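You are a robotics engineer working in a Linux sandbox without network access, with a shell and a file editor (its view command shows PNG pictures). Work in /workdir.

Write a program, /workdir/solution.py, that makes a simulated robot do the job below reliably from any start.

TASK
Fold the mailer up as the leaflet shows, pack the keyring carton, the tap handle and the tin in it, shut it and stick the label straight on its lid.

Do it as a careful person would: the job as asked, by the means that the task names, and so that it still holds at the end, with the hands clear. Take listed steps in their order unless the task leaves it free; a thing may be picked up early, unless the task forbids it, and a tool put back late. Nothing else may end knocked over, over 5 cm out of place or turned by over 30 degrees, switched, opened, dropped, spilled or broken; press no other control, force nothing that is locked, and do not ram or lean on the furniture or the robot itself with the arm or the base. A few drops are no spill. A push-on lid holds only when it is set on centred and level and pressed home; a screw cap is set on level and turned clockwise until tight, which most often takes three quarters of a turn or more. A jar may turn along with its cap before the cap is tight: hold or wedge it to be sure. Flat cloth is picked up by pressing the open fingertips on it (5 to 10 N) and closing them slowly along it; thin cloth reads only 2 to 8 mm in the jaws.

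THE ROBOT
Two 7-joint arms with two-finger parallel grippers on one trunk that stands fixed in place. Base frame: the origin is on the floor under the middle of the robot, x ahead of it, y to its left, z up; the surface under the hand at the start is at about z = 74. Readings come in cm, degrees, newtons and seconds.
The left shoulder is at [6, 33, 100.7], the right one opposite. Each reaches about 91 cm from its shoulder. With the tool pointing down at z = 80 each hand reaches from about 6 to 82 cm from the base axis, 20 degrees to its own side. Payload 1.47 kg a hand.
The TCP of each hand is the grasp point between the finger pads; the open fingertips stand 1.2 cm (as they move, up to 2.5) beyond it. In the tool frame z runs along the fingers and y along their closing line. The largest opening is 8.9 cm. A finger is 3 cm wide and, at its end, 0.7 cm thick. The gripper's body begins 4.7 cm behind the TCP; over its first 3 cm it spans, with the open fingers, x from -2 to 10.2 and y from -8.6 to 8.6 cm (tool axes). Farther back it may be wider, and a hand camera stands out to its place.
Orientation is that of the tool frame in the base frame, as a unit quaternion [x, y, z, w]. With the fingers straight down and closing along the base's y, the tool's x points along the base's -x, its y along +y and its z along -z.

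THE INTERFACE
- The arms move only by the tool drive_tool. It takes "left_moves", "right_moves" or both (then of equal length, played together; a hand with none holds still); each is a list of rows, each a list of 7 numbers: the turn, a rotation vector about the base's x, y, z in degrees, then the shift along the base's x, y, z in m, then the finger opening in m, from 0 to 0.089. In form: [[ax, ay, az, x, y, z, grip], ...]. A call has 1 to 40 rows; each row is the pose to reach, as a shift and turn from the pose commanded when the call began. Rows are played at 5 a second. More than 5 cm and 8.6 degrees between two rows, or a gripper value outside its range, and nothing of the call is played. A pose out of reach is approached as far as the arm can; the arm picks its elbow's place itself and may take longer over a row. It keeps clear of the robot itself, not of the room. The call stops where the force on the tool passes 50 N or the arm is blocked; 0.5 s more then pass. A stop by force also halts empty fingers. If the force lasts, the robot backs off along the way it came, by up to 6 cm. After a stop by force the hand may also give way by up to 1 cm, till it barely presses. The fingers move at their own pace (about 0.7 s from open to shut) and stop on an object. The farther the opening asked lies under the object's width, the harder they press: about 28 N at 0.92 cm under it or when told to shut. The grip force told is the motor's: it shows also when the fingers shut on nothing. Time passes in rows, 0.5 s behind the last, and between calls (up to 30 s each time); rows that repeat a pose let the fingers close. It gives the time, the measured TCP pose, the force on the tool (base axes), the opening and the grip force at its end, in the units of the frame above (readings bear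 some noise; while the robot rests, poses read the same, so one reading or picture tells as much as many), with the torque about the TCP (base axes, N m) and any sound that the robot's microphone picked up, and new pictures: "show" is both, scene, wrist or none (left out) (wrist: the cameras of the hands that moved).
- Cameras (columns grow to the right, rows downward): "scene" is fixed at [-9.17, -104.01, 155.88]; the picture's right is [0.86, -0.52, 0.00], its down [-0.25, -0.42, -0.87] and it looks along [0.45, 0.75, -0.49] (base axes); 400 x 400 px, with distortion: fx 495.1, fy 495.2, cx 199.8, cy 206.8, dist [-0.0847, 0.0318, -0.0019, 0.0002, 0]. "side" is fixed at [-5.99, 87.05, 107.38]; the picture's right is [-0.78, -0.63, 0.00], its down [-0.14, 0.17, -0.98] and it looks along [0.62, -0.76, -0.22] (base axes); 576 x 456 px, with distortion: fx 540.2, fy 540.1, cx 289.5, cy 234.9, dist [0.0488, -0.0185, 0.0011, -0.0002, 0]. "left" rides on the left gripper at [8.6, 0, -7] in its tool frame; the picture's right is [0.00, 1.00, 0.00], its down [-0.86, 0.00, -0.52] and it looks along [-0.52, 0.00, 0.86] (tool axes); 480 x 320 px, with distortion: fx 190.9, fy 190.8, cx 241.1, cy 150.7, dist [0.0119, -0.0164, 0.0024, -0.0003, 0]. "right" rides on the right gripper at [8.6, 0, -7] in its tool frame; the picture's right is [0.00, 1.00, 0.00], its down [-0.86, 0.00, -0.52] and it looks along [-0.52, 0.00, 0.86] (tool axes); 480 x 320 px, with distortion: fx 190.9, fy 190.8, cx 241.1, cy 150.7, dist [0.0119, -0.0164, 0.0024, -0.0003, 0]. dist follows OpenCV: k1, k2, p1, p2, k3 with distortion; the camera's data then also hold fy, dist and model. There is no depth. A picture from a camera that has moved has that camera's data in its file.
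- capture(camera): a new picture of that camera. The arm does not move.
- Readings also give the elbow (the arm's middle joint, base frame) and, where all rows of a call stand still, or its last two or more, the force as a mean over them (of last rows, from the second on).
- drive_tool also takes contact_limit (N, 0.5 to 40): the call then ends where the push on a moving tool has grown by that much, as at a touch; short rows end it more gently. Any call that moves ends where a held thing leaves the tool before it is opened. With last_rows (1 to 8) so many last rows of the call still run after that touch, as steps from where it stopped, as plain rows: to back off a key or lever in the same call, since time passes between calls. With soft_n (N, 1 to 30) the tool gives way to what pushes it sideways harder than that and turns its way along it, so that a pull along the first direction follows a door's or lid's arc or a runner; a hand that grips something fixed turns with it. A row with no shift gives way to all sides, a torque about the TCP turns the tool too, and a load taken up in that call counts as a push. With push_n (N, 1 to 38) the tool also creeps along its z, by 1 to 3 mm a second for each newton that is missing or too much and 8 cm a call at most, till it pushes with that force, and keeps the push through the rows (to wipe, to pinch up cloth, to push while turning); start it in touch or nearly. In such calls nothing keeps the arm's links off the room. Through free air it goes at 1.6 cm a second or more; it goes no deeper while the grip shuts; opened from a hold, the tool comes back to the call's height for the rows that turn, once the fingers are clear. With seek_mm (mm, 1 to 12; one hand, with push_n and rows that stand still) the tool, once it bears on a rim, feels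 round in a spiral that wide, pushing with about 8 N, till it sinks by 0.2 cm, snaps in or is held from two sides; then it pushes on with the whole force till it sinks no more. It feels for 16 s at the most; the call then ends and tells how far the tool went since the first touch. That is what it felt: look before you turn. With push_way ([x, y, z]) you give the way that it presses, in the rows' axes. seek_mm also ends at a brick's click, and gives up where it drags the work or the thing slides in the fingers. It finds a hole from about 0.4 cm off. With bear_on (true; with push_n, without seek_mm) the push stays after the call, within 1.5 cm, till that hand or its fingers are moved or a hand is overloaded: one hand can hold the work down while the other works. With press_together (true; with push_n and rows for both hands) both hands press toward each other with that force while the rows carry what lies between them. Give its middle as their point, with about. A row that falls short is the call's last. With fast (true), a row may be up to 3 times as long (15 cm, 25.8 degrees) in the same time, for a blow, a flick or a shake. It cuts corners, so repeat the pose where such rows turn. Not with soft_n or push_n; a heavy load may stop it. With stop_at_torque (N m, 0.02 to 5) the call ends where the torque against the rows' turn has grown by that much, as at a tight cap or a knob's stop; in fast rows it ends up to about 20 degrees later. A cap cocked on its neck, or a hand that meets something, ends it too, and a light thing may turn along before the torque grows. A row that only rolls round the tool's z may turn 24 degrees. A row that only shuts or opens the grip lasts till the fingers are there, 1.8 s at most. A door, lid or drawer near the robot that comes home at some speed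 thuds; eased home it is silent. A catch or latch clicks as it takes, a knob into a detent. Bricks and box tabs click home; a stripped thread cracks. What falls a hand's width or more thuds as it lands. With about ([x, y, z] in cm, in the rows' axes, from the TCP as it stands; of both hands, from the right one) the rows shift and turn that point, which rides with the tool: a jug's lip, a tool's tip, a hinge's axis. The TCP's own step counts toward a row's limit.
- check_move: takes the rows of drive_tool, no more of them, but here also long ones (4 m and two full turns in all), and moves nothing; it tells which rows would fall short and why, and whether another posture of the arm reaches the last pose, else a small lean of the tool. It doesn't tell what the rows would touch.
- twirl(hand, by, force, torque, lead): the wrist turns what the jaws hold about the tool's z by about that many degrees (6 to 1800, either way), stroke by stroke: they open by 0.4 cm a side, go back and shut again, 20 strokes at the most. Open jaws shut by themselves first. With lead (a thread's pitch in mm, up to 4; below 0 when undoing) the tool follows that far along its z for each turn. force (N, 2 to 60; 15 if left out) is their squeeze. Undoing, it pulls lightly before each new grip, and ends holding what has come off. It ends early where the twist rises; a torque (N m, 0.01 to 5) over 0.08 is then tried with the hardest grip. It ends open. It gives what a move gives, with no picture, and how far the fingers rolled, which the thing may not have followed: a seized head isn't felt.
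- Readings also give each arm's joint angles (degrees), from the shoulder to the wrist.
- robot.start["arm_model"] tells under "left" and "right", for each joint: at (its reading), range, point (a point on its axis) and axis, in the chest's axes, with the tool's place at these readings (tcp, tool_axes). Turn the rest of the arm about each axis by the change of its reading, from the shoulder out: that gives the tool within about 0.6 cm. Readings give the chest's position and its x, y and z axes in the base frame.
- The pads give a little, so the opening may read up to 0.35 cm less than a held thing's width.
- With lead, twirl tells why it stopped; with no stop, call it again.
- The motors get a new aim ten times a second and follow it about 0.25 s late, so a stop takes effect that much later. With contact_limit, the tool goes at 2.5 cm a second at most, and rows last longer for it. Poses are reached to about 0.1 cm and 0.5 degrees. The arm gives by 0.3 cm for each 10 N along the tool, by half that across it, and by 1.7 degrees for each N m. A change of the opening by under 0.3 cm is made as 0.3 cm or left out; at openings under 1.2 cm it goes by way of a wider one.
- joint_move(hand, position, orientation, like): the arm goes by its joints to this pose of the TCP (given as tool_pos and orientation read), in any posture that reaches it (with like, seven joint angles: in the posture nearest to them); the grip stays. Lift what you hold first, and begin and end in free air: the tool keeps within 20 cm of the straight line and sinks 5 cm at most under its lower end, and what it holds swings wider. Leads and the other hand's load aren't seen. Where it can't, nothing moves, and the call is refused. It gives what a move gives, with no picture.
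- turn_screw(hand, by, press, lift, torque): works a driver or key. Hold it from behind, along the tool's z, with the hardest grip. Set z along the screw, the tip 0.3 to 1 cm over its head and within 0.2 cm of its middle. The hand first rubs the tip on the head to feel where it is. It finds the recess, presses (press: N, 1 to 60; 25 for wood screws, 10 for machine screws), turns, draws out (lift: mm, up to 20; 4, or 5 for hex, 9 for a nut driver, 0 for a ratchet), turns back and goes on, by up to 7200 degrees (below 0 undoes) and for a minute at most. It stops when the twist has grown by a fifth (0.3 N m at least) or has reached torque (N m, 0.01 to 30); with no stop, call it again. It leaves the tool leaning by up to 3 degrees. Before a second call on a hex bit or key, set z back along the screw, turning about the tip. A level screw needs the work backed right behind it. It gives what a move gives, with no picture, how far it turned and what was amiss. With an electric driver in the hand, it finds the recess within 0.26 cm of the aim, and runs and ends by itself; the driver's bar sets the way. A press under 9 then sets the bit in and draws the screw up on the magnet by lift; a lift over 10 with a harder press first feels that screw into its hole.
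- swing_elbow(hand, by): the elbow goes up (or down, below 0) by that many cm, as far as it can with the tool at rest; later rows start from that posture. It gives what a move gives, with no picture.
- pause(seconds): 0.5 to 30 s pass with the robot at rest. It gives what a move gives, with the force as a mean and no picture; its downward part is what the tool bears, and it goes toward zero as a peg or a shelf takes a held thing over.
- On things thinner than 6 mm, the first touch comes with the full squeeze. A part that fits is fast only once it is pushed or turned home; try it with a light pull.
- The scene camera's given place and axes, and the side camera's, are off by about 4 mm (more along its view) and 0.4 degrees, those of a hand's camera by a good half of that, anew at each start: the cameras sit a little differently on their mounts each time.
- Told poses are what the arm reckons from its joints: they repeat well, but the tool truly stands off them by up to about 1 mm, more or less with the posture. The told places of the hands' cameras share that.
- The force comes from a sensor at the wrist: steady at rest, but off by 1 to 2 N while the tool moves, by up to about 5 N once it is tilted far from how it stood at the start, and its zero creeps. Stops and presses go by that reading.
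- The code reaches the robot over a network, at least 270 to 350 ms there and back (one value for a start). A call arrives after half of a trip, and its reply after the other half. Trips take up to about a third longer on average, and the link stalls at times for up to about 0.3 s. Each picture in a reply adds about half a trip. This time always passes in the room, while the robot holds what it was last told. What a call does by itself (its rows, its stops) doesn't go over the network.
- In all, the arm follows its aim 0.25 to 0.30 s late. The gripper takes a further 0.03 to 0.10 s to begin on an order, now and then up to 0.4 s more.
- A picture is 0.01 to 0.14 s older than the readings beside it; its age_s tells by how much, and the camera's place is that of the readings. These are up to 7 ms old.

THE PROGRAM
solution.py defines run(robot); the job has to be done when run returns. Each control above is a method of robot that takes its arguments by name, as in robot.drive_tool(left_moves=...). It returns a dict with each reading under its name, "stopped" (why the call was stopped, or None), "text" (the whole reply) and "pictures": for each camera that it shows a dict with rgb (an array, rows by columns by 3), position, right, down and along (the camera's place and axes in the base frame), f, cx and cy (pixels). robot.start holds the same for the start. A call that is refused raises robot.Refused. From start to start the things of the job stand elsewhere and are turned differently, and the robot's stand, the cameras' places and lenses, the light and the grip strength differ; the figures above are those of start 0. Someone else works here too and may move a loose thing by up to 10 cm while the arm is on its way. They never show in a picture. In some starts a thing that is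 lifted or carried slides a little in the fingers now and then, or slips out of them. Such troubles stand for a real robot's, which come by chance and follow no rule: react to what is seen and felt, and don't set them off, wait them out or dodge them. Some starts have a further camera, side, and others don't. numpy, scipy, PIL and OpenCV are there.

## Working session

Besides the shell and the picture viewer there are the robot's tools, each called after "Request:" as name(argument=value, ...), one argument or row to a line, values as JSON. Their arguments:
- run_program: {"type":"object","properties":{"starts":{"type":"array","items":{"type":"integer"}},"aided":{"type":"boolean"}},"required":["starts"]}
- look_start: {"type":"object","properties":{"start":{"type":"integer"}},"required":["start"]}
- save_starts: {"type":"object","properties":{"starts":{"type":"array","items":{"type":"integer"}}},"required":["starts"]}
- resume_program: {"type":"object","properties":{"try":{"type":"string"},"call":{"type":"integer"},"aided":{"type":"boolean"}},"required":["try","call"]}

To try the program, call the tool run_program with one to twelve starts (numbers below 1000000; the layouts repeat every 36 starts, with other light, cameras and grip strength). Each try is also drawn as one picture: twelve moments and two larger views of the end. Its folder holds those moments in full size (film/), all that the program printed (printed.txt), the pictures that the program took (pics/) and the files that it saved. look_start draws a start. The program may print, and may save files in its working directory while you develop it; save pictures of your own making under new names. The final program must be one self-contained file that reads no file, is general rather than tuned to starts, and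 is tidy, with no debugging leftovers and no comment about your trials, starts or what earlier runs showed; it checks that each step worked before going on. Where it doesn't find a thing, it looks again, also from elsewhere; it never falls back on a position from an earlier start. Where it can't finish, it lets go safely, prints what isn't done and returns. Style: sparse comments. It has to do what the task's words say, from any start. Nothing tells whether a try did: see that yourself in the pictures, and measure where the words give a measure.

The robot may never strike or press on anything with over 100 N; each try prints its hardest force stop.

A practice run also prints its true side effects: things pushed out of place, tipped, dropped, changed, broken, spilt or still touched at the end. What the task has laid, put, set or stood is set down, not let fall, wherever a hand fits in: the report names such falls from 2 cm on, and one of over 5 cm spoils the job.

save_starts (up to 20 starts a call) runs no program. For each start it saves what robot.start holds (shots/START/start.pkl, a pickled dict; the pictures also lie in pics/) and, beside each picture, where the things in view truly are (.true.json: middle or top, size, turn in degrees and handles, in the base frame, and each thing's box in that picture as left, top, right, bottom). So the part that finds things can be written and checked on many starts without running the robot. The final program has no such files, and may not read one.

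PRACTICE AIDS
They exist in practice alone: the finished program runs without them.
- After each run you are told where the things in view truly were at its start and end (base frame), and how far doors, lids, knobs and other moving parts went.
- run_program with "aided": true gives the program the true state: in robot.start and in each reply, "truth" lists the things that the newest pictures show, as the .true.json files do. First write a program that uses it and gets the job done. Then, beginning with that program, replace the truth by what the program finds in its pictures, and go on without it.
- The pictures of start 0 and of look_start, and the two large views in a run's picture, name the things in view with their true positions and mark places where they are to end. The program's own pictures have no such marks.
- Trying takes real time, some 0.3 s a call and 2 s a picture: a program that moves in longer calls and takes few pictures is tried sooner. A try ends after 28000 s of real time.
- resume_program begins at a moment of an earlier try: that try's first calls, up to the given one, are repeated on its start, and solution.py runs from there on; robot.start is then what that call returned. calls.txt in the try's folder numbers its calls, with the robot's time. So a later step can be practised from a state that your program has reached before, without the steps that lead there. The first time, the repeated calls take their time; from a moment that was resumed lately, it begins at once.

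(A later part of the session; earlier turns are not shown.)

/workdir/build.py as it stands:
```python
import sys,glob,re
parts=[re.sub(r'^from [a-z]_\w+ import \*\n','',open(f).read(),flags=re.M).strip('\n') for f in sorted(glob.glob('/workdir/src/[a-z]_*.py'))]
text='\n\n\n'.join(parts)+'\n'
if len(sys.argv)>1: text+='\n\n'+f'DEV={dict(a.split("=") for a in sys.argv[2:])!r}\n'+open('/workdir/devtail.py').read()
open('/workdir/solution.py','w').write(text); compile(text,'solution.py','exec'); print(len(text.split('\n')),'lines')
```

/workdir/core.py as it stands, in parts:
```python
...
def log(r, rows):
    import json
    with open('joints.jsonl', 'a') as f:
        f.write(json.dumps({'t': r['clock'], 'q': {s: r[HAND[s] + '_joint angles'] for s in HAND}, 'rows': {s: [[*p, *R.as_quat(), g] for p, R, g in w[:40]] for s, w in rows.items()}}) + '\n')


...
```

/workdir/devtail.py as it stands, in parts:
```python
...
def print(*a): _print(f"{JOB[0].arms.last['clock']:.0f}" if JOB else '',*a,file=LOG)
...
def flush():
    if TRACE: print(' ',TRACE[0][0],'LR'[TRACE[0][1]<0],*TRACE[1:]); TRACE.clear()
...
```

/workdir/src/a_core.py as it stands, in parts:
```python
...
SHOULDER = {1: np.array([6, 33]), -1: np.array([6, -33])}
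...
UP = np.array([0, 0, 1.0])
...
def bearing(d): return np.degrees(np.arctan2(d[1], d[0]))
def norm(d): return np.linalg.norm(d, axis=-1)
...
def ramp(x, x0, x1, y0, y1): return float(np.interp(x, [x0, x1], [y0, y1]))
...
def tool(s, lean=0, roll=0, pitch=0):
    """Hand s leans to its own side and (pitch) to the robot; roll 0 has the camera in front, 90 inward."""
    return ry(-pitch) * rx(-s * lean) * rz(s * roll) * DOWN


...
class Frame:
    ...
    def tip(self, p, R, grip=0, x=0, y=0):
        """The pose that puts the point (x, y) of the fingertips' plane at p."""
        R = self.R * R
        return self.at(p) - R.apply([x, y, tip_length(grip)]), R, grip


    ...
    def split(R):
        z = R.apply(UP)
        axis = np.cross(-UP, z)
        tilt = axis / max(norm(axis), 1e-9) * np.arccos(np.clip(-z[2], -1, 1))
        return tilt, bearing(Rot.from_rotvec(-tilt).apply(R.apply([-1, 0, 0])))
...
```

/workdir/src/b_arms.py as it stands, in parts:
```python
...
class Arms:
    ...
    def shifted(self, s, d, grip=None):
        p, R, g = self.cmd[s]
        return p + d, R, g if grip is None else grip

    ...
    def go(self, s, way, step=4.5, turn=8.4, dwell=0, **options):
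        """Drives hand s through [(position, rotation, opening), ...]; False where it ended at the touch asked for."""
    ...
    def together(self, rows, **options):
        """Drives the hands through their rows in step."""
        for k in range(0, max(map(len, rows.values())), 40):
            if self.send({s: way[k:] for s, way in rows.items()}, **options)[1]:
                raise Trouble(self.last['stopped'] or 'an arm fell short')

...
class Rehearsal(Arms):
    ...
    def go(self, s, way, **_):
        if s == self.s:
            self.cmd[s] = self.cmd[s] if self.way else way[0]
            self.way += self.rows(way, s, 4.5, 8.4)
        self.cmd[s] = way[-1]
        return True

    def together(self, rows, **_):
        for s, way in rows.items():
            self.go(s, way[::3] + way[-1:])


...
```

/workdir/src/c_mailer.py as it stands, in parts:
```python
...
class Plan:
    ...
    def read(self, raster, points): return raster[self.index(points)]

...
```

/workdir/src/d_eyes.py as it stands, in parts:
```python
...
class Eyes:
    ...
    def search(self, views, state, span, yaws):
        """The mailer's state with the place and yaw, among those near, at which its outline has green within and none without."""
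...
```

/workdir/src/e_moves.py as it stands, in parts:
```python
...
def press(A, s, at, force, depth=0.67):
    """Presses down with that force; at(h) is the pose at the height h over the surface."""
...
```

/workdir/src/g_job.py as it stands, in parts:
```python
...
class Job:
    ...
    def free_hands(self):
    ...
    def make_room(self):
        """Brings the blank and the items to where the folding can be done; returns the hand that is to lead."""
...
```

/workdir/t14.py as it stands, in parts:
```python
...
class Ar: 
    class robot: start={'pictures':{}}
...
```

```bash
cd /workdir && grep -B2 -A2 -E "STOP.* at [0-9]+ N" runs/0[67]*_start*/log.txt | cut -c6-250 | grep -v "^$" | head -120
```

```text
060_start0/log.txt-84   slide L 0,0,0 -6,3,18 -7,4,22
060_start0/log.txt-88   slide R 0,0,0 -5,-5,16 -8,-7,25
060_start0/log.txt:88   STOP stopped in row 2 (right hand): the force on the tool passed its limit at 50 N (the readings are from after the stop); the commanded pose is now the me
060_start0/log.txt-89 Trouble: stopped in row 2 (right hand): the force on the tool passed its limit at 50 N (the readings are from after the stop); the commanded pose is now the measured one
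060_start0/log.txt-98 BLANK [42.3, 0.0, 350.6] err [-0.2, -0.1, 0.1]
060_start0/log.txt-119   slide L 0,0,0 -7,3,21 -7,3,21
060_start0/log.txt-123   slide R 0,0,0 -6,-5,19 -8,-6,23
060_start0/log.txt:123   STOP stopped in row 5 (right hand): the force on the tool passed its limit at 50 N (the readings are from after the stop); the commanded pose is now the me
060_start0/log.txt-124 Trouble: stopped in row 5 (right hand): the force on the tool passed its limit at 50 N (the readings are from after the stop); the commanded pose is now the measured one
060_start0/log.txt-135 BLANK [44.2, 4.6, 355.1] err [-0.3, 0.0, 0.1]
060_start0/log.txt-156   slide L 0,0,0 -6,3,19 -8,4,23
060_start0/log.txt-159   slide R 0,0,0 -7,-4,19 -8,-6,23
060_start0/log.txt:159   STOP stopped in row 4 (right hand): the force on the tool passed its limit at 50 N (the readings are from after the stop); the commanded pose is now the me
060_start0/log.txt-161 Trouble: stopped in row 4 (right hand): the force on the tool passed its limit at 50 N (the readings are from after the stop); the commanded pose is now the measured one
060_start0/log.txt-170 BLANK [45.3, 7.4, -2.0] err [-0.3, -0.1, 0.0]
060_start1/log.txt-98 LOOK @40.8,-3.7,-3 q0.98 err -0.1,0.3,0.1
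060_start1/log.txt-113   lift_front L 0,0,0 0,0,0 -10,1,4
060_start1/log.txt:113   STOP stopped in row 2 (right hand): the force on the tool passed its limit at 50 N (the readings are from after the stop); the commanded pose is now the me
060_start1/log.txt-114 Trouble: stopped in row 2 (right hand): the force on the tool passed its limit at 50 N (the readings are from after the stop); the commanded pose is now the measured one
060_start1/log.txt-116   lift_front L 0,0,0
060_start14/log.txt-151   slide L 0,0,0 5,1,12 8,1,22
060_start14/log.txt-155   slide R 0,0,0 3,6,14 5,8,21
060_start14/log.txt:155   STOP stopped in row 4 (left hand): the force on the tool passed its limit at 50 N (the readings are from after the stop); the commanded pose is now the mea
060_start14/log.txt-157 Trouble: stopped in row 4 (left hand): the force on the tool passed its limit at 50 N (the readings are from after the stop); the commanded pose is now the measured one
060_start14/log.txt-167 BLANK [60.3, -15.5, 126.1] err [0.1, -0.2, 0.1]
060_start14/log.txt-189   slide L 0,0,0 5,0,14 8,1,21
060_start14/log.txt-193   slide R 0,0,0 2,6,14 3,9,22
060_start14/log.txt:193   STOP stopped in row 3 (left hand): the force on the tool passed its limit at 50 N (the readings are from after the stop); the commanded pose is now the mea
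060_start14/log.txt-194 Trouble: stopped in row 3 (left hand): the force on the tool passed its limit at 50 N (the readings are from after the stop); the commanded pose is now the measured one
060_start14/log.txt-204 BLANK [60.3, -15.4, 123.4] err [0.1, -0.1, 0.4]
060_start14/log.txt-226   slide L 0,0,0 5,1,14 7,2,20
060_start14/log.txt-230   slide R 0,0,0 2,6,14 3,9,22
060_start14/log.txt:230   STOP stopped in row 9 (right hand): the force on the tool passed its limit at 50 N (the readings are from after the stop); the commanded pose is now the me
060_start14/log.txt-232 Trouble: stopped in row 9 (right hand): the force on the tool passed its limit at 50 N (the readings are from after the stop); the commanded pose is now the measured one
060_start14/log.txt-242 BLANK [59.2, -14.4, 104.4] err [0.1, -0.1, 0.4]
060_start14/log.txt-358   slide L 1,0,0 0,6,15 0,8,22
060_start14/log.txt-362   slide R 0,0,0 -6,0,16 -9,1,22
060_start14/log.txt:362   STOP stopped in row 10 (right hand): the force on the tool passed its limit at 50 N (the readings are from after the stop); the commanded pose is now the m
060_start14/log.txt-365 Trouble: stopped in row 10 (right hand): the force on the tool passed its limit at 50 N (the readings are from after the stop); the commanded pose is now the measured one
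060_start14/log.txt-374 BLANK [46.0, -6.9, 9.5] err [0.1, -0.2, 0.5]
060_start16/log.txt-137   slide L 0,0,0 -7,3,21 -7,2,24
060_start16/log.txt-141   slide R 0,0,0 -3,-6,15 -4,-8,21
060_start16/log.txt:141   STOP stopped in row 3 (left hand): the force on the tool passed its limit at 50 N (the readings are from after the stop); the commanded pose is now the mea
060_start16/log.txt-142 Trouble: stopped in row 3 (left hand): the force on the tool passed its limit at 50 N (the readings are from after the stop); the commanded pose is now the measured one
060_start16/log.txt-153 BLANK [40.0, 16.1, 6.5] err [0.2, -0.2, 0.5]
060_start17/log.txt-89   slide L 0,0,0 2,-5,15 4,-8,22
060_start17/log.txt-92   slide R 0,0,0 8,0,15 12,0,23
060_start17/log.txt:92   STOP stopped in row 8 (right hand): the force on the tool passed its limit at 50 N (the readings are from after the stop); the commanded pose is now the me
060_start17/log.txt-95 Trouble: stopped in row 8 (right hand): the force on the tool passed its limit at 50 N (the readings are from after the stop); the commanded pose is now the measured one
060_start17/log.txt-105 BLANK [53.6, 16.3, 227.1] err [0.1, 0.1, -0.1]
060_start17/log.txt-129   slide L 0,0,0 3,-6,16 3,-7,22
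060_start17/log.txt-133   slide R 0,0,0 9,0,17 11,0,21
060_start17/log.txt:133   STOP stopped in row 9 (right hand): the force on the tool passed its limit at 50 N (the readings are from after the stop); the commanded pose is now the me
060_start17/log.txt-136 Trouble: stopped in row 9 (right hand): the force on the tool passed its limit at 50 N (the readings are from after the stop); the commanded pose is now the measured one
060_start17/log.txt-145 BLANK [50.6, 20.1, 245.8] err [0.2, 0.0, -0.2]
060_start17/log.txt-210   slide L 0,0,0 -1,-6,17 -1,-7,22
060_start17/log.txt-214   slide R 0,0,0 6,-5,18 8,-7,21
060_start17/log.txt:214   STOP stopped in row 2 (right hand): the force on the tool passed its limit at 50 N (the readings are from after the stop); the commanded pose is now the me
060_start17/log.txt-215 Trouble: stopped in row 2 (right hand): the force on the tool passed its limit at 50 N (the readings are from after the stop); the commanded pose is now the measured one
060_start17/log.txt-226 BLANK [49.5, 20.3, 273.1] err [0.2, 0.1, -0.0]
060_start17/log.txt-247   slide L 0,0,0 -1,-7,18 -1,-8,20
060_start17/log.txt-251   slide R 0,0,0 5,-4,18 8,-6,22
060_start17/log.txt:251   STOP stopped in row 2 (right hand): the force on the tool passed its limit at 50 N (the readings are from after the stop); the commanded pose is now the me
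060_start17/log.txt-252 Trouble: stopped in row 2 (right hand): the force on the tool passed its limit at 50 N (the readings are from after the stop); the commanded pose is now the measured one
060_start17/log.txt-263 BLANK [49.3, 19.7, 272.7] err [0.2, 0.1, -0.0]
060_start17/log.txt-284   slide L 0,-1,0 -1,-6,17 -1,-8,22
060_start17/log.txt-288   slide R 0,0,0 7,-4,19 8,-5,21
060_start17/log.txt:288   STOP stopped in row 6 (right hand): the force on the tool passed its limit at 50 N (the readings are from after the stop); the commanded pose is now the me
060_start17/log.txt-290 Trouble: stopped in row 6 (right hand): the force on the tool passed its limit at 50 N (the readings are from after the stop); the commanded pose is now the measured one
060_start17/log.txt-299   joint_move right 
060_start17/log.txt-330   slide L 0,0,0 -3,-6,18 -4,-8,22
060_start17/log.txt-333   slide R 0,0,0 5,-6,16 6,-7,22
060_start17/log.txt:333   STOP stopped in row 2 (left hand): the force on the tool passed its limit at 50 N (the readings are from after the stop); the commanded pose is now the mea
060_start17/log.txt-334 Trouble: stopped in row 2 (left hand): the force on the tool passed its limit at 50 N (the readings are from after the stop); the commanded pose is now the measured one
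060_start17/log.txt-345 BLANK [48.1, 19.7, 284.5] err [0.2, 0.0, -0.2]
060_start17/log.txt-367   slide L 0,0,0 -2,-6,17 -3,-9,24
060_start17/log.txt-371   slide R 0,0,0 5,-5,18 6,-6,20
060_start17/log.txt:371   STOP stopped in row 5 (left hand): the force on the tool passed its limit at 50 N (the readings are from after the stop); the commanded pose is now the mea
060_start17/log.txt-373 Trouble: stopped in row 5 (left hand): the force on the tool passed its limit at 50 N (the readings are from after the stop); the commanded pose is now the measured one
060_start17/log.txt-383 BLANK [47.9, 19.3, 291.8] err [0.2, 0.1, 0.2]
060_start17/log.txt-789 LOOK @46.1,20.5,352 q0.74 RFE=86(92)
060_start17/log.txt-814   lift_side R 0,0,0 -1,-2,7 -1,-7,6 0,-6,2 0,-5,0 0,-4,0 0,-2,0 1,-2,1 1,-1,0
060_start17/log.txt:814   STOP stopped in row 8 (left hand): the force on the tool passed its limit at 50 N (the readings are from after the stop); the commanded pose is now the mea
060_start17/log.txt-817 Trouble: stopped in row 8 (left hand): the force on the tool passed its limit at 50 N (the readings are from after the stop); the commanded pose is now the measured one
060_start17/log.txt-818   roll_side R 0,-1,0
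060_start21/log.txt-131   slide L 0,0,0 -3,-5,13 -5,-6,21
060_start21/log.txt-135   slide R 0,0,-1 1,-7,15 2,-12,24
060_start21/log.txt:135   STOP stopped in row 7 (right hand): the force on the tool passed its limit at 50 N (the readings are from after the stop); the commanded pose is now the me
060_start21/log.txt-137 Trouble: stopped in row 7 (right hand): the force on the tool passed its limit at 50 N (the readings are from after the stop); the commanded pose is now the measured one
060_start21/log.txt-147 BLANK [58.2, 6.7, 307.2] err [0.1, 0.4, 0.2]
060_start35/log.txt-950 LOOK @51.6,-5.1,352 q0.94 err 0.3,0.3,-0.1 L=80? TF=90?
060_start35/log.txt-963   back_up R 0,-1,-1
060_start35/log.txt:966   STOP stopped in row 4 (left hand): the force on the tool passed its limit at 50 N (the readings are from after the stop); the commanded pose is now the mea
060_start35/log.txt-968 Trouble: stopped in row 4 (left hand): the force on the tool passed its limit at 50 N (the readings are from after the stop); the commanded pose is now the measured one
060_start35/log.txt-971   tuck_flap L -1,1,2 [L90] [L90]
060_start35/log.txt-1025 LOOK @54.0,-6.4,345 q0.94 err 0.4,0.4,0.3 L=81? TF=89?
060_start35/log.txt-1038   back_up R 0,-2,-1
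060_start35/log.txt:1040   STOP stopped in row 4 (left hand): the force on the tool passed its limit at 50 N (the readings are from after the stop); the commanded pose is now the mea
060_start35/log.txt-1042 Trouble: stopped in row 4 (left hand): the force on the tool passed its limit at 50 N (the readings are from after the stop); the commanded pose is now the measured one
060_start35/log.txt-1044   tuck_flap L 2,-4,-24 [L90] [L90]
060_start7/log.txt-101   slide L 0,0,0 -4,3,13 -7,5,22
060_start7/log.txt-105   slide R 0,0,0 -7,-2,16 -10,-2,22
060_start7/log.txt:105   STOP stopped in row 6 (right hand): the force on the tool passed its limit at 50 N (the readings are from after the stop); the commanded pose is now the me
060_start7/log.txt-107 Trouble: stopped in row 6 (right hand): the force on the tool passed its limit at 50 N (the readings are from after the stop); the commanded pose is now the measured one
060_start7/log.txt-117 BLANK [52.1, -0.6, 5.3] err [0.1, -0.2, 0.1]
060_start9/log.txt-200   slide L 0,0,0 -1,-4,13 -1,-7,22
060_start9/log.txt-204   slide R 0,0,0 6,-3,13 9,-4,22
060_start9/log.txt:204   STOP stopped in row 5 (right hand): the force on the tool passed its limit at 50 N (the readings are from after the stop); the commanded pose is now the me
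060_start9/log.txt-206 Trouble: stopped in row 5 (right hand): the force on the tool passed its limit at 50 N (the readings are from after the stop); the commanded pose is now the measured one
060_start9/log.txt-216 BLANK [66.0, 11.2, 251.9] err [0.0, 0.1, -0.1]
065_start10/log.txt-87   slide L 0,0,0 -9,0,22 -8,0,23
065_start10/log.txt-91   slide R 0,0,0 -2,-8,20 -3,-9,22
065_start10/log.txt:91   STOP stopped in row 2 (left hand):  at 50 N  [-0.0, 1.0, 3.0] [0.0, 0.0, 2.0]
065_start10/log.txt-92 Trouble: stopped in row 2 (left hand): the force on the tool passed its limit at 50 N (the readings are from after the stop); the commanded pose is now the measured one
065_start10/log.txt-94   slide L -1,1,2/1,0,2
065_start10/log.txt-179 BLANK [42.9, 14.6, 354.4] err [-0.2, 0.0, 0.4]
065_start10/log.txt-186 BLANK [43.0, 14.7, 354.4] err [-0.1, 0.2, -0.1]
065_start10/log.txt:192   STOP stopped in row 5 (right hand):  at 50 N  [0.0, -0.0, 0.0] [-1.0, 0.0, 1.0]
065_start10/log.txt-194 Trouble: stopped in row 5 (right hand): the force on the tool passed its limit at 50 N (the readings are from after the stop); the commanded pose is now the measured one
065_start10/log.txt-195   hold_base R 1,2,-8
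```

```bash
cd /workdir && grep -B2 -A2 -E "STOP.* at [0-9]+ N" runs/06[6-9]*_start*/log.txt runs/07*_start*/log.txt | cut -c6-170 | grep -v "Trouble" | head -60; echo; grep -h "slide . .*/" runs/07*/log.txt | head -30
```

```text
068_start16/log.txt-167   slide L 0,0,0 -2,7,20 -2,8,22
068_start16/log.txt-170   slide R 0,0,0 -5,0,13 -10,1,24
068_start16/log.txt:170   STOP stopped in row 24 (right hand):  at 50 N  [0.0, 0.0, 2.0] [0.0, -0.0, 1.0] [28, 31, 11, 120, -36, 8, 32]
068_start16/log.txt-178   slide L 1,0,2/-0,0,1

068_start17/log.txt-138   slide L 0,0,0 2,-5,14 1,-7,21
068_start17/log.txt-142   slide R 0,0,0 7,-1,15 12,-1,24
068_start17/log.txt:142   STOP stopped in row 15 (right hand):  at 50 N  [-0.0, 2.0, 3.0] [-2.0, -1.0, 2.0] [37, 23, 0, 136, -25, -2, 22]
068_start17/log.txt-148   slide L -1,-1,3/1,-1,3

068_start17/log.txt-181   slide L 0,0,0 1,-7,20 1,-7,20
068_start17/log.txt-185   slide R 0,0,-1 9,1,19 9,1,22
068_start17/log.txt:185   STOP stopped in row 18 (right hand):  at 50 N  [0.0, -0.0, 0.0] [-1.0, -0.0, 1.0] [27, 30, 9, 123, -25, 4, 18]
068_start17/log.txt-191   slide L 0,0,0/1,-0,2

068_start17/log.txt-278   slide L -1,0,0 -5,-3,18 -6,-4,22
068_start17/log.txt-282   slide R 0,0,0 3,-5,16 4,-8,21
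068_start17/log.txt:282   STOP stopped in row 14 (left hand):  at 50 N  [-0.0, -1.0, 1.0] [1.0, 0.0, 1.0] [-75, 53, 75, 136, -88, 43, 56]
068_start17/log.txt-288   slide L 1,0,1/0,1,2

068_start17/log.txt-326   slide L 0,0,0 -6,-4,21 -6,-3,21
068_start17/log.txt-330   slide R 0,0,0 3,-6,18 4,-9,23
068_start17/log.txt:330   STOP stopped in row 17 (left hand):  at 50 N  [0.0, 0.0, -0.0] [1.0, 0.0, -1.0] [-76, 36, 67, 141, -79, 27, 54]
068_start17/log.txt-336   slide L 0,0,0/0,1,0

068_start17/log.txt-370   slide L 0,0,0 -6,-2,21 -7,-2,23
068_start17/log.txt-374   slide R 0,0,0 0,-7,14 1,-8,22
068_start17/log.txt:374   STOP stopped in row 12 (right hand):  at 50 N  [-0.0, 1.0, 3.0] [-0.0, -2.0, 2.0] [8, 49, 40, 103, -72, 22, 48]
068_start17/log.txt-379   slide L -1,1,3/1,-2,3

068_start23/log.txt-186 LOOK @45.4,3.3,355 q0.98
068_start23/log.txt-197   lift_front L 0,0,0 0,0,0
068_start23/log.txt:197   STOP stopped in row 8 (right hand):  at 50 N  [0.0, -0.0, -0.0] [0.0, -1.0, 2.0] [42, 26, -8, 126, 99, 37, -139]
068_start23/log.txt-202   lift_front L 0,0,0

068_start25/log.txt-119   slide L 0,0,0 -3,4,14 -5,8,23
068_start25/log.txt-123   slide R 0,-1,0 -5,-3,15 -8,-5,23
068_start25/log.txt:123   STOP stopped in row 28 (left hand):  at 50 N  [0.0, 1.0, 0.0] [1.0, -1.0, 0.0] [-52, 32, 65, 144, -96, 19, 67]
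068_start25/log.txt-131   slide L 0,1,0/0,-0,-0

068_start26/log.txt-173 LOOK @44.9,17.6,-3 q0.99
068_start26/log.txt-188   lift_front L 0,0,0 0,0,0 -9,0,2
068_start26/log.txt:188   STOP stopped in row 2 (right hand):  at 50 N  [0.0, -0.0, -0.0] [-1.0, 0.0, 2.0] [28, 41, 25, 106, 88, 14, -129]
068_start26/log.txt-191   lift_front L 0,0,0

068_start26/log.txt-397 LOOK @46.3,18.1,-1 q0.92
068_start26/log.txt-402   joint_move right 
068_start26/log.txt:410   STOP stopped in row 3 (right hand):  at 50 N  [0.0, -1.0, 4.0] [-4.0, -0.0, 0.0] [-33, 60, 60, 109, 11, 31, -98]
068_start26/log.txt-414   fold_back_ear R -2,0,0

068_start26/log.txt-433   hold_side L 0,0,0 -4,-3,19 -5,-3,24
068_start26/log.txt-433 LOOK @46.3,18.1,-1 q0.92
068_start26/log.txt:440   STOP stopped in row 3 (right hand):  at 50 N  [-0.0, -1.0, 4.0] [-2.0, -0.0, 2.0] [-33, 60, 60, 108, 10, 31, -98]
068_start26/log.txt-444   fold_back_ear R -1,0,1

068_start26/log.txt-466   hold_side L 0,0,0 -3,-2,15 -4,-2,23
068_start26/log.txt-466 LOOK @46.4,18.1,-0 q0.94
068_start26/log.txt:474   STOP stopped in row 3 (right hand):  at 50 N  [-0.0, -1.0, 4.0] [-2.0, -1.0, 1.0] [-33, 60, 60, 108, 11, 31, -99]
068_start26/log.txt-478   fold_back_ear R -1,-1,0


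154   slide L 0,0,2/0,0,0
194   slide L 1,-8,22/1,-10,21 0,0,0
1027   slide L 3,0,7/-4,-2,7 0,0,0
139   slide L -2,2,4/-1,-0,0
178   slide L 2,-5,22/5,-9,21 0,0,0
160   slide L 10,4,22/6,-5,21 0,0,0
141   slide L -10,1,21/7,3,22 0,0,0
190   slide L -6,8,22/9,-5,22 0,0,0
242   slide L 0,10,22/4,-8,22 0,0,-1
285   slide L 8,8,24/-5,3,21 1,0,0
134   slide L -1,1,3/-0,-0,1
174   slide L -5,-3,23/3,-11,23 0,0,0
152   slide L -8,4,21/7,0,21 0,0,0
228   slide L -5,9,22/8,-7,22 0,0,0
280   slide L -1,-1,4/0,-0,1
325   slide L 6,7,20/-7,0,22 0,0,0
372   slide L -10,2,23/3,-4,22 0,0,0
140   slide L -1,1,2/-1,-2,4
178   slide L 8,-1,22/7,-7,23 0,0,0
1052   slide L 3,3,9/-3,-3,8 0,0,0
135   slide L 8,3,24/7,-6,22 0,0,0
157   slide L 0,-1,1/1,-1,2
197   slide L 7,-3,21/3,-8,21 0,0,0
238   slide L -5,8,20/-2,5,22 0,0,0
152   slide L -1,0,1/-0,0,0
196   slide L -2,0,5/-0,-0,0
238   slide L 4,-7,20/1,-10,23 0,0,1
1076   slide L 2,1,6/-3,-3,9 0,0,0
1123   slide L 3,1,7/-5,-2,9 0,0,0
119   slide L 0,0,1/0,0,1
```

```bash
cd /workdir && grep -h -B3 -A1 -E "slide L [-0-9,]+/[-0-9,]+$" runs/07*/log.txt | cut -c1-200 | head -70; grep -c STROKE runs/07*/log.txt | awk -F: '{s+=$2} END {print s" strokes"}'; grep -h "Trouble" runs/069*/log.txt runs/07[0-5]*/log.txt | cut -d' ' -f2- | sed 's/row [0-9]*/row/' | cut -c1-110 | sort | uniq -c | sort -rn
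```

```text
150   slide R 0,0,0 -6,-5,20 -7,-5,22
150   STOP stopped in row 12 (right hand):  at 50 N  [-0.0, -0.0, 2.0] [0.0, -0.0, -0.0] [44, 20, -7, 137, 18, 4, -15]
153 Trouble: stopped in row 12 (right hand): the force on the tool passed its limit at 50 N (the readings are from after the stop); the commanded pose is now the measured one
154   slide L 0,0,2/0,0,0
163 BLANK [43.9, 5.0, 350.2] err [-0.1, -0.0, 0.2]
--
133   slide R 0,1,0 -8,-3,17 -8,-2,21
133   STOP stopped in row 18 (right hand):  at 50 N  [-1.0, 2.0, 4.0] [-1.0, 0.0, 1.0] [33, 16, -4, 140, -1, 10, 4]
137 Trouble: stopped in row 18 (right hand): the force on the tool passed its limit at 50 N (the readings are from after the stop); the commanded pose is now the measured one
139   slide L -2,2,4/-1,-0,0
146 BLANK [44.0, -2.2, -0.6] err [0.0, 0.0, -0.3]
--
128   slide R 0,0,0 -5,1,12 -10,2,25
128   STOP stopped in row 18 (right hand):  at 50 N  [-1.0, -1.0, 3.0] [-0.0, -0.0, 1.0] [17, 31, 15, 120, -37, 8, 25]
132 Trouble: stopped in row 18 (right hand): the force on the tool passed its limit at 50 N (the readings are from after the stop); the commanded pose is now the measured one
134   slide L -1,1,3/-0,-0,1
141 BLANK [49.3, 8.2, 20.1] err [0.1, 0.0, 0.1]
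--
272   slide R 0,0,0 2,-5,13 5,-10,23
272   STOP stopped in row 25 (left hand):  at 50 N  [-2.0, -1.0, 5.0] [-0.0, -0.0, 1.0] [-86, 28, 75, 152, -86, 21, 62]
278 Trouble: stopped in row 25 (left hand): the force on the tool passed its limit at 50 N (the readings are from after the stop); the commanded pose is now the measured one
280   slide L -1,-1,4/0,-0,1
289 BLANK [46.4, 24.3, 342.6] err [0.2, -0.2, -0.4]
--
132   slide R 0,0,1 -4,-6,18 -5,-8,22
132   STOP stopped in row 27 (right hand):  at 50 N  [0.0, 1.0, 1.0] [-1.0, -1.0, 4.0] [150, -38, -120, 131, -73, 33, 60]
138 Trouble: stopped in row 27 (right hand): the force on the tool passed its limit at 50 N (the readings are from after the stop); the commanded pose is now the measured one
140   slide L -1,1,2/-1,-2,4
147 BLANK [44.4, 0.2, 354.2] err [-0.0, -0.0, 0.1]
--
150   slide R -1,0,0 -5,-5,18 -7,-6,22
150   STOP stopped in row 23 (right hand):  at 50 N  [-0.0, 0.0, 2.0] [-1.0, -1.0, 3.0] [50, 27, -20, 128, 40, 9, -30]
155 Trouble: stopped in row 23 (right hand): the force on the tool passed its limit at 50 N (the readings are from after the stop); the commanded pose is now the measured one
157   slide L 0,-1,1/1,-1,2
165 BLANK [50.8, -0.6, 354.1] err [-0.3, -0.1, -0.1]
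--
146   slide R 0,0,0 -5,-5,18 -7,-6,22
146   STOP stopped in row 18 (right hand):  at 50 N  [-0.0, 1.0, 1.0] [0.0, 1.0, 0.0] [138, -50, -117, 122, -86, 36, 55]
150 Trouble: stopped in row 18 (right hand): the force on the tool passed its limit at 50 N (the readings are from after the stop); the commanded pose is now the measured one
152   slide L -1,0,1/-0,0,0
160 BLANK [54.2, -5.5, 355.2] err [0.1, -0.1, 0.2]
--
190   slide R 0,0,0 -3,-4,14 -6,-6,23
190   STOP stopped in row 16 (right hand):  at 50 N  [-2.0, 1.0, 5.0] [0.0, 0.0, 0.0] [134, -87, -96, 122, -109, 68, 50]
194 Trouble: stopped in row 16 (right hand): the force on the tool passed its limit at 50 N (the readings are from after the stop); the commanded pose is now the measured one
196   slide L -2,0,5/-0,-0,0
204 BLANK [52.5, 0.8, -0.2] err [0.1, -0.0, -0.2]
--
114   slide R 0,1,0 1,4,8 1,7,17
114   STOP stopped in row 11 (left hand):  at 50 N  [-0.0, 0.0, 1.0] [-1.0, -0.0, 1.0] [14, 35, 20, 116, -50, 10, 40]
117 Trouble: stopped in row 11 (left hand): the force on the tool passed its limit at 50 N (the readings are from after the stop); the commanded pose is now the measured one
119   slide L 0,0,1/0,0,1
127 BLANK [59.6, -15.4, 124.0] err [-0.1, 0.0, -0.0]
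--
213   slide R -1,0,0 -2,3,10 -4,5,15
213   STOP stopped in row 13 (left hand):  at 50 N  [-0.0, 0.0, 1.0] [-1.0, -1.0, 1.0] [-12, 39, 44, 119, -69, 22, 49]
216 Trouble: stopped in row 13 (left hand): the force on the tool passed its limit at 50 N (the readings are from after the stop); the commanded pose is now the measured one
218   slide L 0,0,1/0,1,1
226 BLANK [53.8, -12.0, 71.7] err [-0.1, -0.0, 0.2]
--
135   slide R 0,0,0 -4,-2,10 -6,-3,15
135   STOP stopped in row 17 (right hand):  at 50 N  [1.0, 0.0, 0.0] [0.0, 0.0, 0.0] [42, 29, -3, 125, 3, 3, -1]
139 Trouble: stopped in row 17 (right hand): the force on the tool passed its limit at 50 N (the readings are from after the stop); the commanded pose is now the measured one
142   slide L 0,1,0/0,-0,1
150 BLANK [47.9, 11.1, -1.7] err [0.1, 0.2, 0.3]
--
128   slide R 0,0,0 -2,-2,11 -3,-3,15
128   STOP stopped in row 25 (left hand):  at 50 N  [0.0, 1.0, 1.0] [1.0, 1.0, 1.0] [-54, 35, 58, 136, -86, 19, 56]
134 Trouble: stopped in row 25 (left hand): the force on the tool passed its limit at 50 N (the readings are from after the stop); the commanded pose is now the measured one
136   slide L 0,0,1/0,0,1
39 strokes
     24 Trouble: SABOTAGE
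     16 Trouble: there was nothing to press on
     14 Trouble: stopped in row (left hand): the force on the tool passed its limit at 50 N (the readings are from aft
     11 Trouble: the hand came down on the side
      8 Trouble: the side is not between the fingers
      8 Trouble: stopped in row (right hand): the force on the tool passed its limit at 50 N (the readings are from af
      5 Trouble: stopped in row (left hand): the held thing left the tool; the commanded pose is now the measured one
      1 Trouble: the tin is not between the fingers
      1 Trouble: stopped in row (right hand): the force on the tool passed its limit at 57 N (the readings are from af
      1 Trouble: stopped in row (right hand): the force on the tool passed its limit at 51 N (the readings are from af
      1 Trouble: stopped in row (left hand): the force on the tool passed its limit at 55 N (the readings are from aft
      1 Trouble: stopped in row (left hand): the force on the tool passed its limit at 51 N (the readings are from aft
      1 Trouble: a finger came down on something by the tin
```

```bash
cd /workdir; for r in 060_start0 065_start10 068_start16 069_start9 070_start9 074_start4; do f=$(ls -d runs/$r*| head -1); echo "== $r"; [ -f $f/solution.py ] && (awk '/^def slide\(A/,/^def hold_base/' $f/solution.py | grep -v '"""' | head -12; grep "self.slide(stroke" $f/solution.py); done 2>&1 | cut -c1-170 | head -90
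```

```text
== 060_start0
def slide(A, paths, force):
    for s, path in paths.items():
        away = path[:, :2] - SHOULDER[s]
        F, R = Frame(path[0], bearing(away[0] + away[-1]), path[0, 2]), tool(s, 0, 180, ramp(norm(away).max(), 35, 78, 5, 35))
        press(A, s, lambda h: F.tip([0, 0, h], R, x=-1.5), force, force / 24)
    A.together({s: [A.shifted(s, point - path[0]) for point in (*path[1:], path[-1])] for s, path in paths.items()})
    for s in paths:
        A.go(s, [A.shifted(s, 2 * UP)])


def hold_base(A, B, s):
        self.slide(stroke, TABLE + CARD, {s: 10 * s * across for s in HAND}, 22, 2.5)
== 065_start10
def slide(A, paths, force):
    for s, path in paths.items():
        away = path[:, :2] - SHOULDER[s]
        F, R = Frame(path[0], bearing(away[0] + away[-1]), path[0, 2]), tool(s, 0, 180, ramp(norm(away).max(), 35, 78, 5, 35))
        press(A, s, lambda h: F.tip([0, 0, h], R, x=-1.5), force, force / 24)
    A.together({s: [A.shifted(s, point - path[0]) for point in (*path[1:], path[-1])] for s, path in paths.items()},
               push_n=force, push_way=[0, 0, -1])
    for s in paths:
        A.go(s, [A.shifted(s, 2 * UP)])


def hold_base(A, B, s):
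        self.slide(stroke, TABLE + CARD, {s: 10 * s * across for s in HAND}, 22, 2.5)
== 068_start16
def slide(A, paths, force):
    for s, path in paths.items():
        away = path[:, :2] - SHOULDER[s]
        F, R = Frame(path[0], bearing(away[0] + away[-1]), path[0, 2]), tool(s, 0, 180, ramp(norm(away).max(), 35, 78, 5, 35))
        press(A, s, lambda h: F.tip([0, 0, h], R, x=-1.5), force, force / 24)
    A.together({s: [A.shifted(s, point - path[0]) for point in (*path[1:], path[-1])] for s, path in paths.items()},
               push_n=force, push_way=[0, 0, -1])
    for s in paths:
        A.go(s, [A.shifted(s, 3.5 * UP)])


def hold_base(A, B, s):
        self.slide(stroke, TABLE + CARD, {s: 10 * s * across for s in HAND}, 22)
== 069_start9
def slide(A, paths, force):
    for s, path in paths.items():
        away = path[:, :2] - SHOULDER[s]
        F, R = Frame(path[0], bearing(away[0] + away[-1]), path[0, 2]), tool(s, 0, 180, ramp(norm(away).max(), 35, 78, 5, 35))
        press(A, s, lambda h: F.tip([0, 0, h], R, x=-1.5), force, force / 24)
    A.together({s: [A.shifted(s, point - path[0]) for point in (*path[1:], path[-1])] for s, path in paths.items()},
               push_n=force, push_way=[0, 0, -1])
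    for s in paths:
        A.go(s, [A.shifted(s, 3.5 * UP)])


def hold_base(A, B, s):
        self.slide(stroke, TABLE + CARD, {s: 10 * s * across for s in HAND}, 22)
ls: cannot access 'runs/070_start9*': No such file or directory
== 070_start9
ls: cannot access 'runs/074_start4*': No such file or directory
== 074_start4
```

```bash
cd /workdir && python3 - <<'E'
import glob,re
for f in sorted(glob.glob('runs/069*/log.txt')+glob.glob('runs/07[0-5]*/log.txt')):
    L=open(f).read().split('\n')
    for k,l in enumerate(L):
        if re.search(r'STOP.* at \d+ N',l) and 'slide' not in L[k-1]:
            print(f[5:-8]); [print('   ',x[:170]) for x in L[k-4:k+1]+L[k+2:k+3]]
E
grep -h -B3 -A3 "nothing to press" runs/075*/log.txt runs/074*/log.txt | cut -c1-150 | head -60
```

```text
069_start29
    951   press_lid R -1,-7,46 0,0,0
    960 LOOK @42.8,3.1,0 q0.81 L=71? TF=106?
    983   press_lid R -1,-8,46 0,0,0
    992 LOOK @42.4,3.6,-1 q0.83 L=72? TF=103?
    1006   STOP stopped in row 22 (right hand):  at 51 N  [-1.0, 0.0, 0.0] [-0.0, -1.0, 3.0] [-8, 27, 27, 119, 54, 61, 155]
    1012   press_lid R 0,-1,3
069_start35
    1117   tuck_flap R 0,0,0 -3,0,2 -2,0,0 -4,-2,7
    1121   tuck_flap L 0,0,-1 3,0,3
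    1123   tuck_flap R 0,0,-1
    1125 LOOK @51.3,13.5,12 q0.58 err 0.2,0.5,0.0 L=63 TF=107
    1125   STOP stopped in row 13 (left hand):  at 50 N  [1.0, 0.0, 2.0] [0.0, -0.0, -2.0] [107, -93, -97, 114, -38, 64, -148]
    1133   press_lid L 1,0,2
074_start222
    584 LOOK @49.1,13.3,8 q0.82 RFE=86(92)
    589   joint_move right 
    617   lift_side R 0,0,0 -1,-1,4 -2,-8,7 -1,-7,3 0,-5,0 -1,-5,0 1,-2,0 1,-2,1 0,-1,1
    626   roll_side R 0,0,1 1,0,1 -1,-1,1 -3,-16,20g6.4
    626   STOP stopped in row 4 (right hand):  at 57 N  [0.0, 0.0, 2.0] [1.0, -1.0, 1.0] [-9, 57, 71, 98, -66, 72, -108]
    630   close_side R 1,-1,1g4.8
074_start224
    573 LOOK @51.0,8.2,2 q0.81 LFE=83(89)
    578   joint_move left 
    605   lift_side L 0,1,0 -1,1,6 -1,7,6 0,5,0 0,5,0 0,4,-1 0,2,0 0,2,1 0,1,1
    612   roll_side L 1,2,2 1,0,1 0,0,1 -9,3,13
    612   STOP stopped in row 7 (left hand):  at 55 N  [0.0, 3.0, 1.0] [1.0, -4.0, 2.0] [-53, 61, 86, 129, -80, 68, -104]
    614   close_side L 0,3,1
074_start224
    632   joint_move right 
    641   hold_front R 0,0,0g0.3 -1,-2,8g0.3
    641 LOOK @52.5,7.2,-0 q0.69 FW=87 LIW=52(26)
    656   right_side L -4,0,6 -3,3,4 -5,4,8
    656   STOP stopped in row 9 (left hand):  at 51 N  [-2.0, 2.0, 4.0] [3.0, -4.0, 2.0] [-52, 69, 88, 128, -89, 74, -105]
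    662   close_side L -2,2,3
50   find_item keyring carton 0.89 @72.0,29.2,126 off -0.2,0.1,2
50   fit_item keyring carton @72.0,29.1,124 off -0.2,0.0,0 0.75
50 DRAG keyring carton [60.0, 40.5]
60 Trouble: there was nothing to press on
62   slide L 0,0,0 0,0,0
70   find_item keyring carton 0.74 @81.0,24.6,117 off -0.1,-0.2,3
70   fit_item keyring carton @81.1,24.6,114 off -0.0,-0.2,0 0.99
--
82   find_item tin 0.79 @82.0,26.5,0 off 0.2,0.4,0
82   fit_item tin @81.7,26.3,0 off -0.1,0.2,0 0.56
82 DRAG tin [67.25, 33.0]
91 Trouble: there was nothing to press on
94   slide L 0,0,0 0,0,0
101   find_item tin 0.84 @81.2,18.8,0 off 0.2,0.2,0
101   fit_item tin @81.1,18.7,0 off 0.1,0.1,0 0.25
--
36   find_item keyring carton 0.96 @59.8,43.8,36 off 0.0,0.1,3
36   fit_item keyring carton @59.7,43.7,35 off 0.0,0.0,2 0.32
36 DRAG keyring carton [60.0, 49.5]
45 Trouble: there was nothing to press on
47   slide L 0,0,0 0,0,0
54   find_item keyring carton 0.96 @54.7,36.2,36 off -0.1,0.0,-2
54   fit_item keyring carton @54.7,36.1,36 off -0.1,-0.1,-2 0.36
```

```bash
cd /workdir
cat > rslide.py <<'E'
MODE=[int(abs(robot.start['left_tool_pos'][0]*1000)+robot.start['pictures']['scene']['rgb'].sum())%4]
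def slide(A, paths, force):
    for s, path in paths.items():
        away = path[:, :2] - SHOULDER[s]
        F, R = Frame(path[0], bearing(away[0] + away[-1]), path[0, 2]), tool(s, 0, 180, ramp(norm(away).max(), 35, 78, 5, 35))
        press(A, s, lambda h: F.tip([0, 0, h], R, x=-1.5), force, force / 24)
    real=type(A) is Arms and len(paths)>1
    mode='A'
    if real: MODE[0]+=1; mode='BCDC'[MODE[0]%4]; flush(); print('MODE',mode,'len',[round(norm(p[-1]-p[0]),1) for p in paths.values()])
    push=dict(push_n=force, push_way=[0, 0, -1])
    if mode=='D':
        paths={s:np.linspace(p[:-1],p[1:],2,False,axis=1).reshape(-1,3) for s,p in paths.items()}
        for k in range(0,len(paths[1])-1,39):
            A.together({s: [A.shifted(s, point - path[k]) for point in path[k+1:k+40]] for s, path in paths.items()},**push)
    else:
        A.together({s: [A.shifted(s, point - path[0]) for point in (*path[1:], path[-1])] for s, path in paths.items()},
               **{'A':push,'B':push|dict(contact_limit=22),'C':dict(contact_limit=22)}[mode])
    for s in paths:
        A.go(s, [A.shifted(s, 3.5 * UP)])
job=Job(robot)
job.make_room(); job.free_hands(); print('done')
E
python3 build.py dev look=0 items=0 resume=rslide.py
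```

```text
2044 lines
```

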